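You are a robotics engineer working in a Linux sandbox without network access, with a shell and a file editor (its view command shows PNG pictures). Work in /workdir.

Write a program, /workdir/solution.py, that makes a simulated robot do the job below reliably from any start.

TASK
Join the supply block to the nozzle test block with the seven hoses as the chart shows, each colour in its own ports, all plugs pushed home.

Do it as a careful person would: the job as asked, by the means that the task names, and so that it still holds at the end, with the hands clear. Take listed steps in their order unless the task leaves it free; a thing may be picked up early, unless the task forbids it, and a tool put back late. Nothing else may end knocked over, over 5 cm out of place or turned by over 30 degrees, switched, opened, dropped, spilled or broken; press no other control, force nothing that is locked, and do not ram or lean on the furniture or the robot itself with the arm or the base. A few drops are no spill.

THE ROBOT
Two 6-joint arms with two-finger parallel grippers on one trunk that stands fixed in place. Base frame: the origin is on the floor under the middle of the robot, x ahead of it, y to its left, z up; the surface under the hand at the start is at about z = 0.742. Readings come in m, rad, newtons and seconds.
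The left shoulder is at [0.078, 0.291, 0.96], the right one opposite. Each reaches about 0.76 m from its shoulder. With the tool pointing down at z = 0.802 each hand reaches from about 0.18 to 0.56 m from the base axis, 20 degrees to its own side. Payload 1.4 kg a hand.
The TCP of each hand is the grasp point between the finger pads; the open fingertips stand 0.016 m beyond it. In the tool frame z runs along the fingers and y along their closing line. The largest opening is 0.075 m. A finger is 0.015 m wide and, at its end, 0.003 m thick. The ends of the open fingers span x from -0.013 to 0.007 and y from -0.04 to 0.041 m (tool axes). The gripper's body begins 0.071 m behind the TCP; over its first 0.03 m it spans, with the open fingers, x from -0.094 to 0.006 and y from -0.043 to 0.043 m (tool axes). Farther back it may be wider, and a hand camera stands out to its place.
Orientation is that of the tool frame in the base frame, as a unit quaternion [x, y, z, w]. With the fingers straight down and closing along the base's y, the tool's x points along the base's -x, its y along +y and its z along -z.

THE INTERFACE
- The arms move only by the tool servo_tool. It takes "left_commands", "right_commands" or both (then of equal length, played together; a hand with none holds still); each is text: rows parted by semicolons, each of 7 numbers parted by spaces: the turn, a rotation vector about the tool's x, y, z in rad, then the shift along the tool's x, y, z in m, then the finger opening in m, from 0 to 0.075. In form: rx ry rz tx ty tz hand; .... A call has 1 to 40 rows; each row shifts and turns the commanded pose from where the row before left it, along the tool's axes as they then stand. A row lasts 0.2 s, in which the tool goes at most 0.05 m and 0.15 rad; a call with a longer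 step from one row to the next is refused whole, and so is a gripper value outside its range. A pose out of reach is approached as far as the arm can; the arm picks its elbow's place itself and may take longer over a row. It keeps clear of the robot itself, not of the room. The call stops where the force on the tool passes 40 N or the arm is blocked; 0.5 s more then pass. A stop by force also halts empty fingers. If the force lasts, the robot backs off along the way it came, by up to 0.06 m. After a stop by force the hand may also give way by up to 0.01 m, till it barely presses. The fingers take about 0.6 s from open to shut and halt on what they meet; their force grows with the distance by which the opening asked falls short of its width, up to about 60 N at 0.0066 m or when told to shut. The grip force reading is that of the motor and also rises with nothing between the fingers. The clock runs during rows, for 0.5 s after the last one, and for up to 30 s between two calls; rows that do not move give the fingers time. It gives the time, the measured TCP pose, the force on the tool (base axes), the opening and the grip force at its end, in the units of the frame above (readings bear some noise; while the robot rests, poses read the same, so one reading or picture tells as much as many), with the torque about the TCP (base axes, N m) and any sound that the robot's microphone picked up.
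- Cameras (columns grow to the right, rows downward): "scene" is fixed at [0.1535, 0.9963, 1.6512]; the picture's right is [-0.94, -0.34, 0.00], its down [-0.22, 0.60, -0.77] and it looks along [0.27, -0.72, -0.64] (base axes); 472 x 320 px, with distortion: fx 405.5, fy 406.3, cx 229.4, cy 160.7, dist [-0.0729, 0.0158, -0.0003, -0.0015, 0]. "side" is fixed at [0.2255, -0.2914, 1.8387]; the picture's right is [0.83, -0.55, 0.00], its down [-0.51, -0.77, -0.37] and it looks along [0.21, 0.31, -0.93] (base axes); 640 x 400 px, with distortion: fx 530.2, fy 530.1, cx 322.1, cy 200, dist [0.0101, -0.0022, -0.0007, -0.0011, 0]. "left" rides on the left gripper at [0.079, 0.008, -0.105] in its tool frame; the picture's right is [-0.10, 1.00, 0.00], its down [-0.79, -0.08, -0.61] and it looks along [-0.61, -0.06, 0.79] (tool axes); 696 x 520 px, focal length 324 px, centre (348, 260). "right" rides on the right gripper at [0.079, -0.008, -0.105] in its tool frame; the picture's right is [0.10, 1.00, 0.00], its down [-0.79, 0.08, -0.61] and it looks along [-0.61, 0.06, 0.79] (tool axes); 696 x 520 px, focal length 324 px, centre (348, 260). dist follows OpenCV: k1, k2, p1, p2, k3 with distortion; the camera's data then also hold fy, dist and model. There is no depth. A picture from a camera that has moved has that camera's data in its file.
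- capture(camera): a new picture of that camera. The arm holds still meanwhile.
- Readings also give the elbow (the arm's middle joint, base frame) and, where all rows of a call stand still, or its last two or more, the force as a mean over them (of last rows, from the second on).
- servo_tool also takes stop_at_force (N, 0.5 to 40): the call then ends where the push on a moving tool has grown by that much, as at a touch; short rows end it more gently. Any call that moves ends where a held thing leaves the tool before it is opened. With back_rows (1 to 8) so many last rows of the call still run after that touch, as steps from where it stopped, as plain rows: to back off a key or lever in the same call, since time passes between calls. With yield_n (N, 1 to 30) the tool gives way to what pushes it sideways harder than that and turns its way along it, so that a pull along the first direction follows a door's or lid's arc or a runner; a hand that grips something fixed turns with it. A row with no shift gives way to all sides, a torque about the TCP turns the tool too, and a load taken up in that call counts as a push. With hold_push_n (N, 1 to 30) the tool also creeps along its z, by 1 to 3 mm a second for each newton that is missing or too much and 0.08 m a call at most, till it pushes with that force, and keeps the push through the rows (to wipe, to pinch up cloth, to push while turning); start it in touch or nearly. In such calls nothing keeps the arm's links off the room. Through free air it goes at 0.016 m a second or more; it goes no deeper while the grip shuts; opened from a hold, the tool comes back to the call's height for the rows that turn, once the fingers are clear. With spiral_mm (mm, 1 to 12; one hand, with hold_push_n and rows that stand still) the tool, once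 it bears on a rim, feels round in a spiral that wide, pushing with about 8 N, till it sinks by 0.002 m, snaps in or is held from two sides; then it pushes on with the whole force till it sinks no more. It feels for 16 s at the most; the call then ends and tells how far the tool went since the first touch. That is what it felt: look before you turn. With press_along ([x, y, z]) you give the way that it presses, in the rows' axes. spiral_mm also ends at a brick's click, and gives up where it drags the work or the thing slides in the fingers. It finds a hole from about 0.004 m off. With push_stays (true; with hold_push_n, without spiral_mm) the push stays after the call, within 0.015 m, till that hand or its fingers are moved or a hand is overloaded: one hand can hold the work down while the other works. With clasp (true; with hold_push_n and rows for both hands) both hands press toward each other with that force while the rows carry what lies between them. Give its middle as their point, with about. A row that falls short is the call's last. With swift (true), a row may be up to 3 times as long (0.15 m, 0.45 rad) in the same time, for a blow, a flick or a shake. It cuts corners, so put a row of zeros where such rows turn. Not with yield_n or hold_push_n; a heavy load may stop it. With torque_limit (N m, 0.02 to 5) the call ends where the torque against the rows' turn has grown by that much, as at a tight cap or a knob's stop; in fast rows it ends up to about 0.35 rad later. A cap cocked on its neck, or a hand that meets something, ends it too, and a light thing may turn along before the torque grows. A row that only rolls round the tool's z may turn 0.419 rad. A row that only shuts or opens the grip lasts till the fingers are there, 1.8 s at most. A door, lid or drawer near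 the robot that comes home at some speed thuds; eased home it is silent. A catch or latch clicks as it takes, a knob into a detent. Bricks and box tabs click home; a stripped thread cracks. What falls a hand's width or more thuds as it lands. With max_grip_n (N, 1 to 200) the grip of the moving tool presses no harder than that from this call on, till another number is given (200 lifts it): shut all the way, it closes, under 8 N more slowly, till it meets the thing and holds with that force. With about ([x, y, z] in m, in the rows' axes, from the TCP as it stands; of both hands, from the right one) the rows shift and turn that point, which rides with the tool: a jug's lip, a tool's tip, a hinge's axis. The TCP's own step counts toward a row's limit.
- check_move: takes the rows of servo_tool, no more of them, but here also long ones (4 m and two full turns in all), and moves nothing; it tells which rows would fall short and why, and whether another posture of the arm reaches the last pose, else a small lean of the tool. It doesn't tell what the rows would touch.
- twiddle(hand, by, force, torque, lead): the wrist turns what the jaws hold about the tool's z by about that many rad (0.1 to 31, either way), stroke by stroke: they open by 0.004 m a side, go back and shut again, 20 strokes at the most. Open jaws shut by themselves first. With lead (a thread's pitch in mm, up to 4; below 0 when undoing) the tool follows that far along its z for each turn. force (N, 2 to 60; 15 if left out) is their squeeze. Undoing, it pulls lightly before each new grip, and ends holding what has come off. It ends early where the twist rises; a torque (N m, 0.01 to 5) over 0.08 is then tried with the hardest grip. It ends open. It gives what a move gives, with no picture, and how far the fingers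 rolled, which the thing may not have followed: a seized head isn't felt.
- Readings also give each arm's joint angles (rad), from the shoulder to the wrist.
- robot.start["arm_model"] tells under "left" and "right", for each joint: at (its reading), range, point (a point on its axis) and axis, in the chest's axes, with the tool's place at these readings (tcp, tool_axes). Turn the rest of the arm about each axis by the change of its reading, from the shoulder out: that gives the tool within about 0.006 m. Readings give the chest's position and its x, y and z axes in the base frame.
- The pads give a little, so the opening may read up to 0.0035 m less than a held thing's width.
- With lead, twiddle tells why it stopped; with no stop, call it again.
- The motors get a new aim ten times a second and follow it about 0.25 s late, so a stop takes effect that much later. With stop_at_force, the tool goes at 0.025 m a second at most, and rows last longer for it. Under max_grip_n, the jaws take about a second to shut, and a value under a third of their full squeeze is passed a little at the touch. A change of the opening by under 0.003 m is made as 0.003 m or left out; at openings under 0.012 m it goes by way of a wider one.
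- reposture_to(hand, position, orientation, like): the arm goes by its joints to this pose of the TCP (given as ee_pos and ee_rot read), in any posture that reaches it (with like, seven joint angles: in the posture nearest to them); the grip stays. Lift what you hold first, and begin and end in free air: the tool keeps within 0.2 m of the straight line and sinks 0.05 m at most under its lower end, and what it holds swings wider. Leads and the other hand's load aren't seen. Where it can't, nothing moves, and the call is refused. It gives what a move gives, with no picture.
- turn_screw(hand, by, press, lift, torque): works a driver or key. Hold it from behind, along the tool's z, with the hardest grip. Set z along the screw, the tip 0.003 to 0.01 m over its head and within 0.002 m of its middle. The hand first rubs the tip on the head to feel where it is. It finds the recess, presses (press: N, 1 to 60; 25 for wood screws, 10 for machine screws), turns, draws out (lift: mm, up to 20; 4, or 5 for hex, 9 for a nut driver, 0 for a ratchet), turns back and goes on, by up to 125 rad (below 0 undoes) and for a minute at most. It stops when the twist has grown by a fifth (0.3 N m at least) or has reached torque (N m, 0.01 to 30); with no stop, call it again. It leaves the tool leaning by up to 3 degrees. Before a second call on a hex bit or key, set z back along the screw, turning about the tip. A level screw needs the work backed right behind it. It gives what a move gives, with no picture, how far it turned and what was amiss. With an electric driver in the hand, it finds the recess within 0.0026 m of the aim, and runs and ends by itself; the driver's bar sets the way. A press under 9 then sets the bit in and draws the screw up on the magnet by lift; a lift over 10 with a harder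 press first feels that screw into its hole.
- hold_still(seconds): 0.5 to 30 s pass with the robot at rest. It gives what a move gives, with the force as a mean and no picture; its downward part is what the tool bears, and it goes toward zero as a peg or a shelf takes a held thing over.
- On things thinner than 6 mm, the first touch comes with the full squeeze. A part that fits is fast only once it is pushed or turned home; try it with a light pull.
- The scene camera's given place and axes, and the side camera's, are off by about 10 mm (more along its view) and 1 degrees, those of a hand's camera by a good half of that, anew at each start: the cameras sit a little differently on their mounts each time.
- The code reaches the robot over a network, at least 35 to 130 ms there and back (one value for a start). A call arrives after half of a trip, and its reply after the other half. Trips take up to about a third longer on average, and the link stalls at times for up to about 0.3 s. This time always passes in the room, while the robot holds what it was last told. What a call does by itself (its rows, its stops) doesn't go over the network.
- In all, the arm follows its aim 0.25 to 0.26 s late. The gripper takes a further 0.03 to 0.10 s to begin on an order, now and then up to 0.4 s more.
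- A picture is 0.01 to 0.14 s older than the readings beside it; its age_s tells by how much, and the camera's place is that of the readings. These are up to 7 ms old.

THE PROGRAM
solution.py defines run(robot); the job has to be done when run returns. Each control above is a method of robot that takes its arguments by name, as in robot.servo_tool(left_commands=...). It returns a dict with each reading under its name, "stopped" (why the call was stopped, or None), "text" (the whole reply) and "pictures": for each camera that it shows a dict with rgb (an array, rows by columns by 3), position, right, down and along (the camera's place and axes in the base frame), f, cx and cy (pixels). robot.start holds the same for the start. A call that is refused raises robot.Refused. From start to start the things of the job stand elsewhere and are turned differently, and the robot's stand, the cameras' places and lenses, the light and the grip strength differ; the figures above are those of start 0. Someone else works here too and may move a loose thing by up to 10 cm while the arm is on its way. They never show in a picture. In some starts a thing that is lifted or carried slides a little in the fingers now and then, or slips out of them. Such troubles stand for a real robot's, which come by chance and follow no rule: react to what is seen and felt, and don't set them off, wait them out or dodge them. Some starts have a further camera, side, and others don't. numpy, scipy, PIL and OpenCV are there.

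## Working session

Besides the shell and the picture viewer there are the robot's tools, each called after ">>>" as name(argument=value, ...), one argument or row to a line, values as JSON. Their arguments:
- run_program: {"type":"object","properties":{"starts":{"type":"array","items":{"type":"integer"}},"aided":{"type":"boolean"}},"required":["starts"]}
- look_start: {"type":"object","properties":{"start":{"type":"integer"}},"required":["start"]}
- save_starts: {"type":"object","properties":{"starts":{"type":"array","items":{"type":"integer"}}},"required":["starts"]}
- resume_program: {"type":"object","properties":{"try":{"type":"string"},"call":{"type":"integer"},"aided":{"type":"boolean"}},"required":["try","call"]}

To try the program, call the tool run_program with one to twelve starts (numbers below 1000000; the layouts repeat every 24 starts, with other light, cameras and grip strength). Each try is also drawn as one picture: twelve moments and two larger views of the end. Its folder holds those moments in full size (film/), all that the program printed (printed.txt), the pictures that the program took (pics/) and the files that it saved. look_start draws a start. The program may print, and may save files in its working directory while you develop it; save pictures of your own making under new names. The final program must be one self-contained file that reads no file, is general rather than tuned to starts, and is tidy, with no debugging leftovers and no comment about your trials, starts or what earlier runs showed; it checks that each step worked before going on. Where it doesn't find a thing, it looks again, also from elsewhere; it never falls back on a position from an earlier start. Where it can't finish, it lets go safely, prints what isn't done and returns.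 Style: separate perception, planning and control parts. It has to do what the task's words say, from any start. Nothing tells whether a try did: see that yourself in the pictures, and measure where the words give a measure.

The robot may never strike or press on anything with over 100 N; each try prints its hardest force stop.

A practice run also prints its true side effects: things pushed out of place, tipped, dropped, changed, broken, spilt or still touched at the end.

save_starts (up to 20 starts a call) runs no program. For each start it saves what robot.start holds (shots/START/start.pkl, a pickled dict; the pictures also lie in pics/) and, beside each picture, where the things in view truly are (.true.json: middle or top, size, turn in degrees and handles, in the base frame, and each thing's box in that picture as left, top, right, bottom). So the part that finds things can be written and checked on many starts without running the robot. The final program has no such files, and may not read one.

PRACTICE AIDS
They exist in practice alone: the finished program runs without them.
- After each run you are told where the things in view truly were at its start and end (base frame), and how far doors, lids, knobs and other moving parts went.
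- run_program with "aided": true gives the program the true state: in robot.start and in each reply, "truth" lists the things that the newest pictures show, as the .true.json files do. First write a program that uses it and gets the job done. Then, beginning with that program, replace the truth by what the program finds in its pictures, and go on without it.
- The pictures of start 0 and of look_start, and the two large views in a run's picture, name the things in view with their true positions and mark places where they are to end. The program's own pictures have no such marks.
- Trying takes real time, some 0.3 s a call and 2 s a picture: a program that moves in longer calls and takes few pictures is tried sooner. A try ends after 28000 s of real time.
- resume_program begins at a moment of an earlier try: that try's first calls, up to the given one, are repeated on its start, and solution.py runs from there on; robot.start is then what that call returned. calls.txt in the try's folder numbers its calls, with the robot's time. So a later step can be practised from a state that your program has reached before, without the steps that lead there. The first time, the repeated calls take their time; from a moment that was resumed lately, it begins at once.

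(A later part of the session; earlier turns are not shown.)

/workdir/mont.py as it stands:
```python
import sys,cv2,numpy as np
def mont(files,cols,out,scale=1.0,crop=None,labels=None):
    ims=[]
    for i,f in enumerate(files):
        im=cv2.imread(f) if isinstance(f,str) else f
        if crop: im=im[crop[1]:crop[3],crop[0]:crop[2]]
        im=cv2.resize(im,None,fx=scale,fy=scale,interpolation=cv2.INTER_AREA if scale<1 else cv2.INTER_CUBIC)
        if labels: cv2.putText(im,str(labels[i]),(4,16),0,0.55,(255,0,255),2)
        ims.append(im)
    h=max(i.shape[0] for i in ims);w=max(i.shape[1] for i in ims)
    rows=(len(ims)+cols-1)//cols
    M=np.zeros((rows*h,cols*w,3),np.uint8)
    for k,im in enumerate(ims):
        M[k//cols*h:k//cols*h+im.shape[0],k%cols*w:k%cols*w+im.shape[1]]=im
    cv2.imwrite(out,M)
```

```bash
cd /workdir/dev; cat > /tmp/m.py <<'E'
import sys; sys.path.insert(0,'/workdir/dev')
from ld import *
d='/workdir/runs/053_start3622/pics/'
n="069_left 073_left 076_left 081_left 088_right 089_left 128_left 131_left 135_left 141_right 178_left 182_left 184_left 189_left 196_left 199_left 203_left 209_right 313_right 318_left 319_right 321_left 325_left 328_left".split()
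mont([cv2.imread(d+x+'.png')[::-1,::-1].copy() for x in n],6,'/workdir/v/c.png',0.4,labels=n)
E
python3 /tmp/m.py; sed -n 150,200p ../runs/053_start3622/calls.txt | tr '\n' ';' | cut -c1-1500
```

```text
150 270.8 s hold_still;151 270.8 s capture;152 278.9 s servo_tool;153 278.9 s capture;154 283.3 s servo_tool;155 285.4 s servo_tool;156 286.4 s servo_tool;157 286.4 s capture;158 288.1 s servo_tool;159 289.1 s servo_tool;160 291.5 s servo_tool;161 293.4 s servo_tool;162 297.3 s servo_tool;163 298.4 s hold_still;164 298.4 s capture;165 307.4 s servo_tool;166 307.4 s capture;167 310.7 s servo_tool;168 312.7 s servo_tool;169 313.6 s servo_tool;170 313.7 s capture;171 315.4 s servo_tool;172 320.0 s servo_tool;173 324.1 s servo_tool;174 326.7 s hold_still;175 326.7 s capture;176 326.8 s capture;177 333.6 s servo_tool;178 333.7 s capture;179 335.0 s servo_tool;180 336.2 s servo_tool;181 336.2 s capture;182 343.3 s servo_tool;183 345.8 s servo_tool;184 345.9 s capture;185 345.9 s capture;186 349.6 s servo_tool;187 351.5 s servo_tool;188 351.6 s capture;189 351.6 s capture;190 356.3 s servo_tool;191 357.0 s servo_tool;192 358.0 s servo_tool;193 360.4 s servo_tool;194 366.3 s servo_tool;195 369.0 s servo_tool;196 369.0 s capture;197 369.1 s capture;198 373.0 s servo_tool;199 375.0 s servo_tool;200 375.0 s capture;
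```

View /workdir/v/c.png

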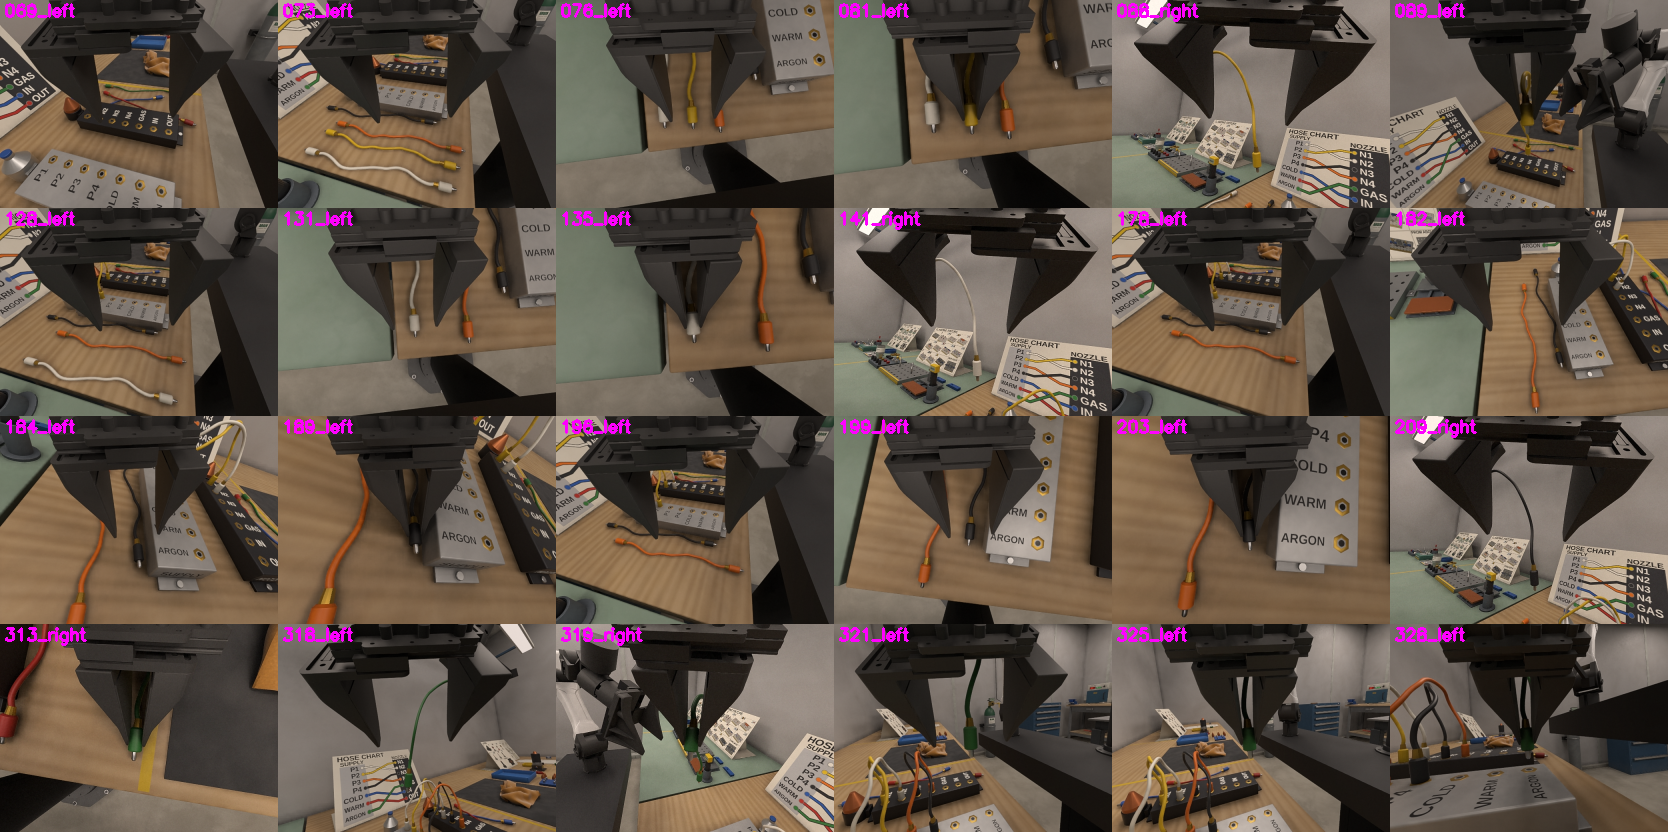

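```bash
cd /workdir/dev; sed -i 's/^n=.*/n="245_left 247_left 251_left 259_left 261_left 265_left 271_right 272_left".split()/; s/,6,/,4,/' /tmp/m.py; python3 /tmp/m.py; cd ..; md5sum solution.py v/solution_052.py
```

```text
7c8475082ec640aea21a028b316bc58f  solution.py
7c8475082ec640aea21a028b316bc58f  v/solution_052.py
```

View /workdir/v/c.png

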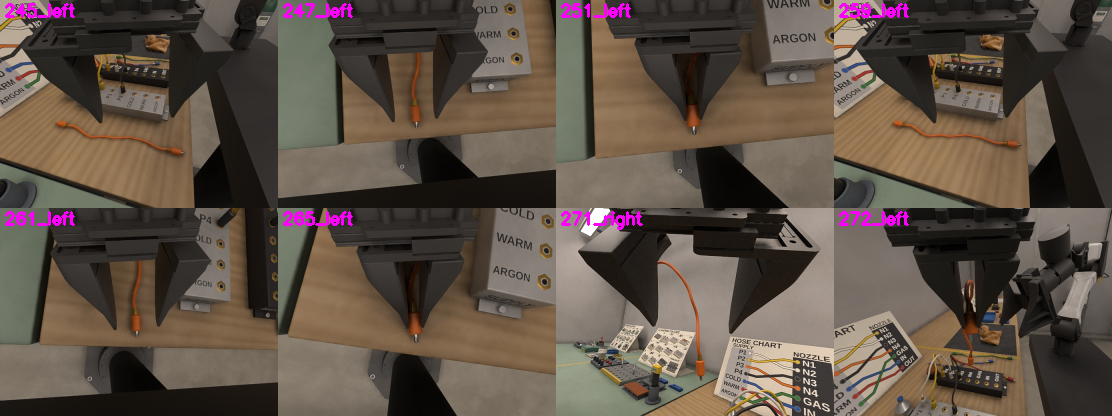

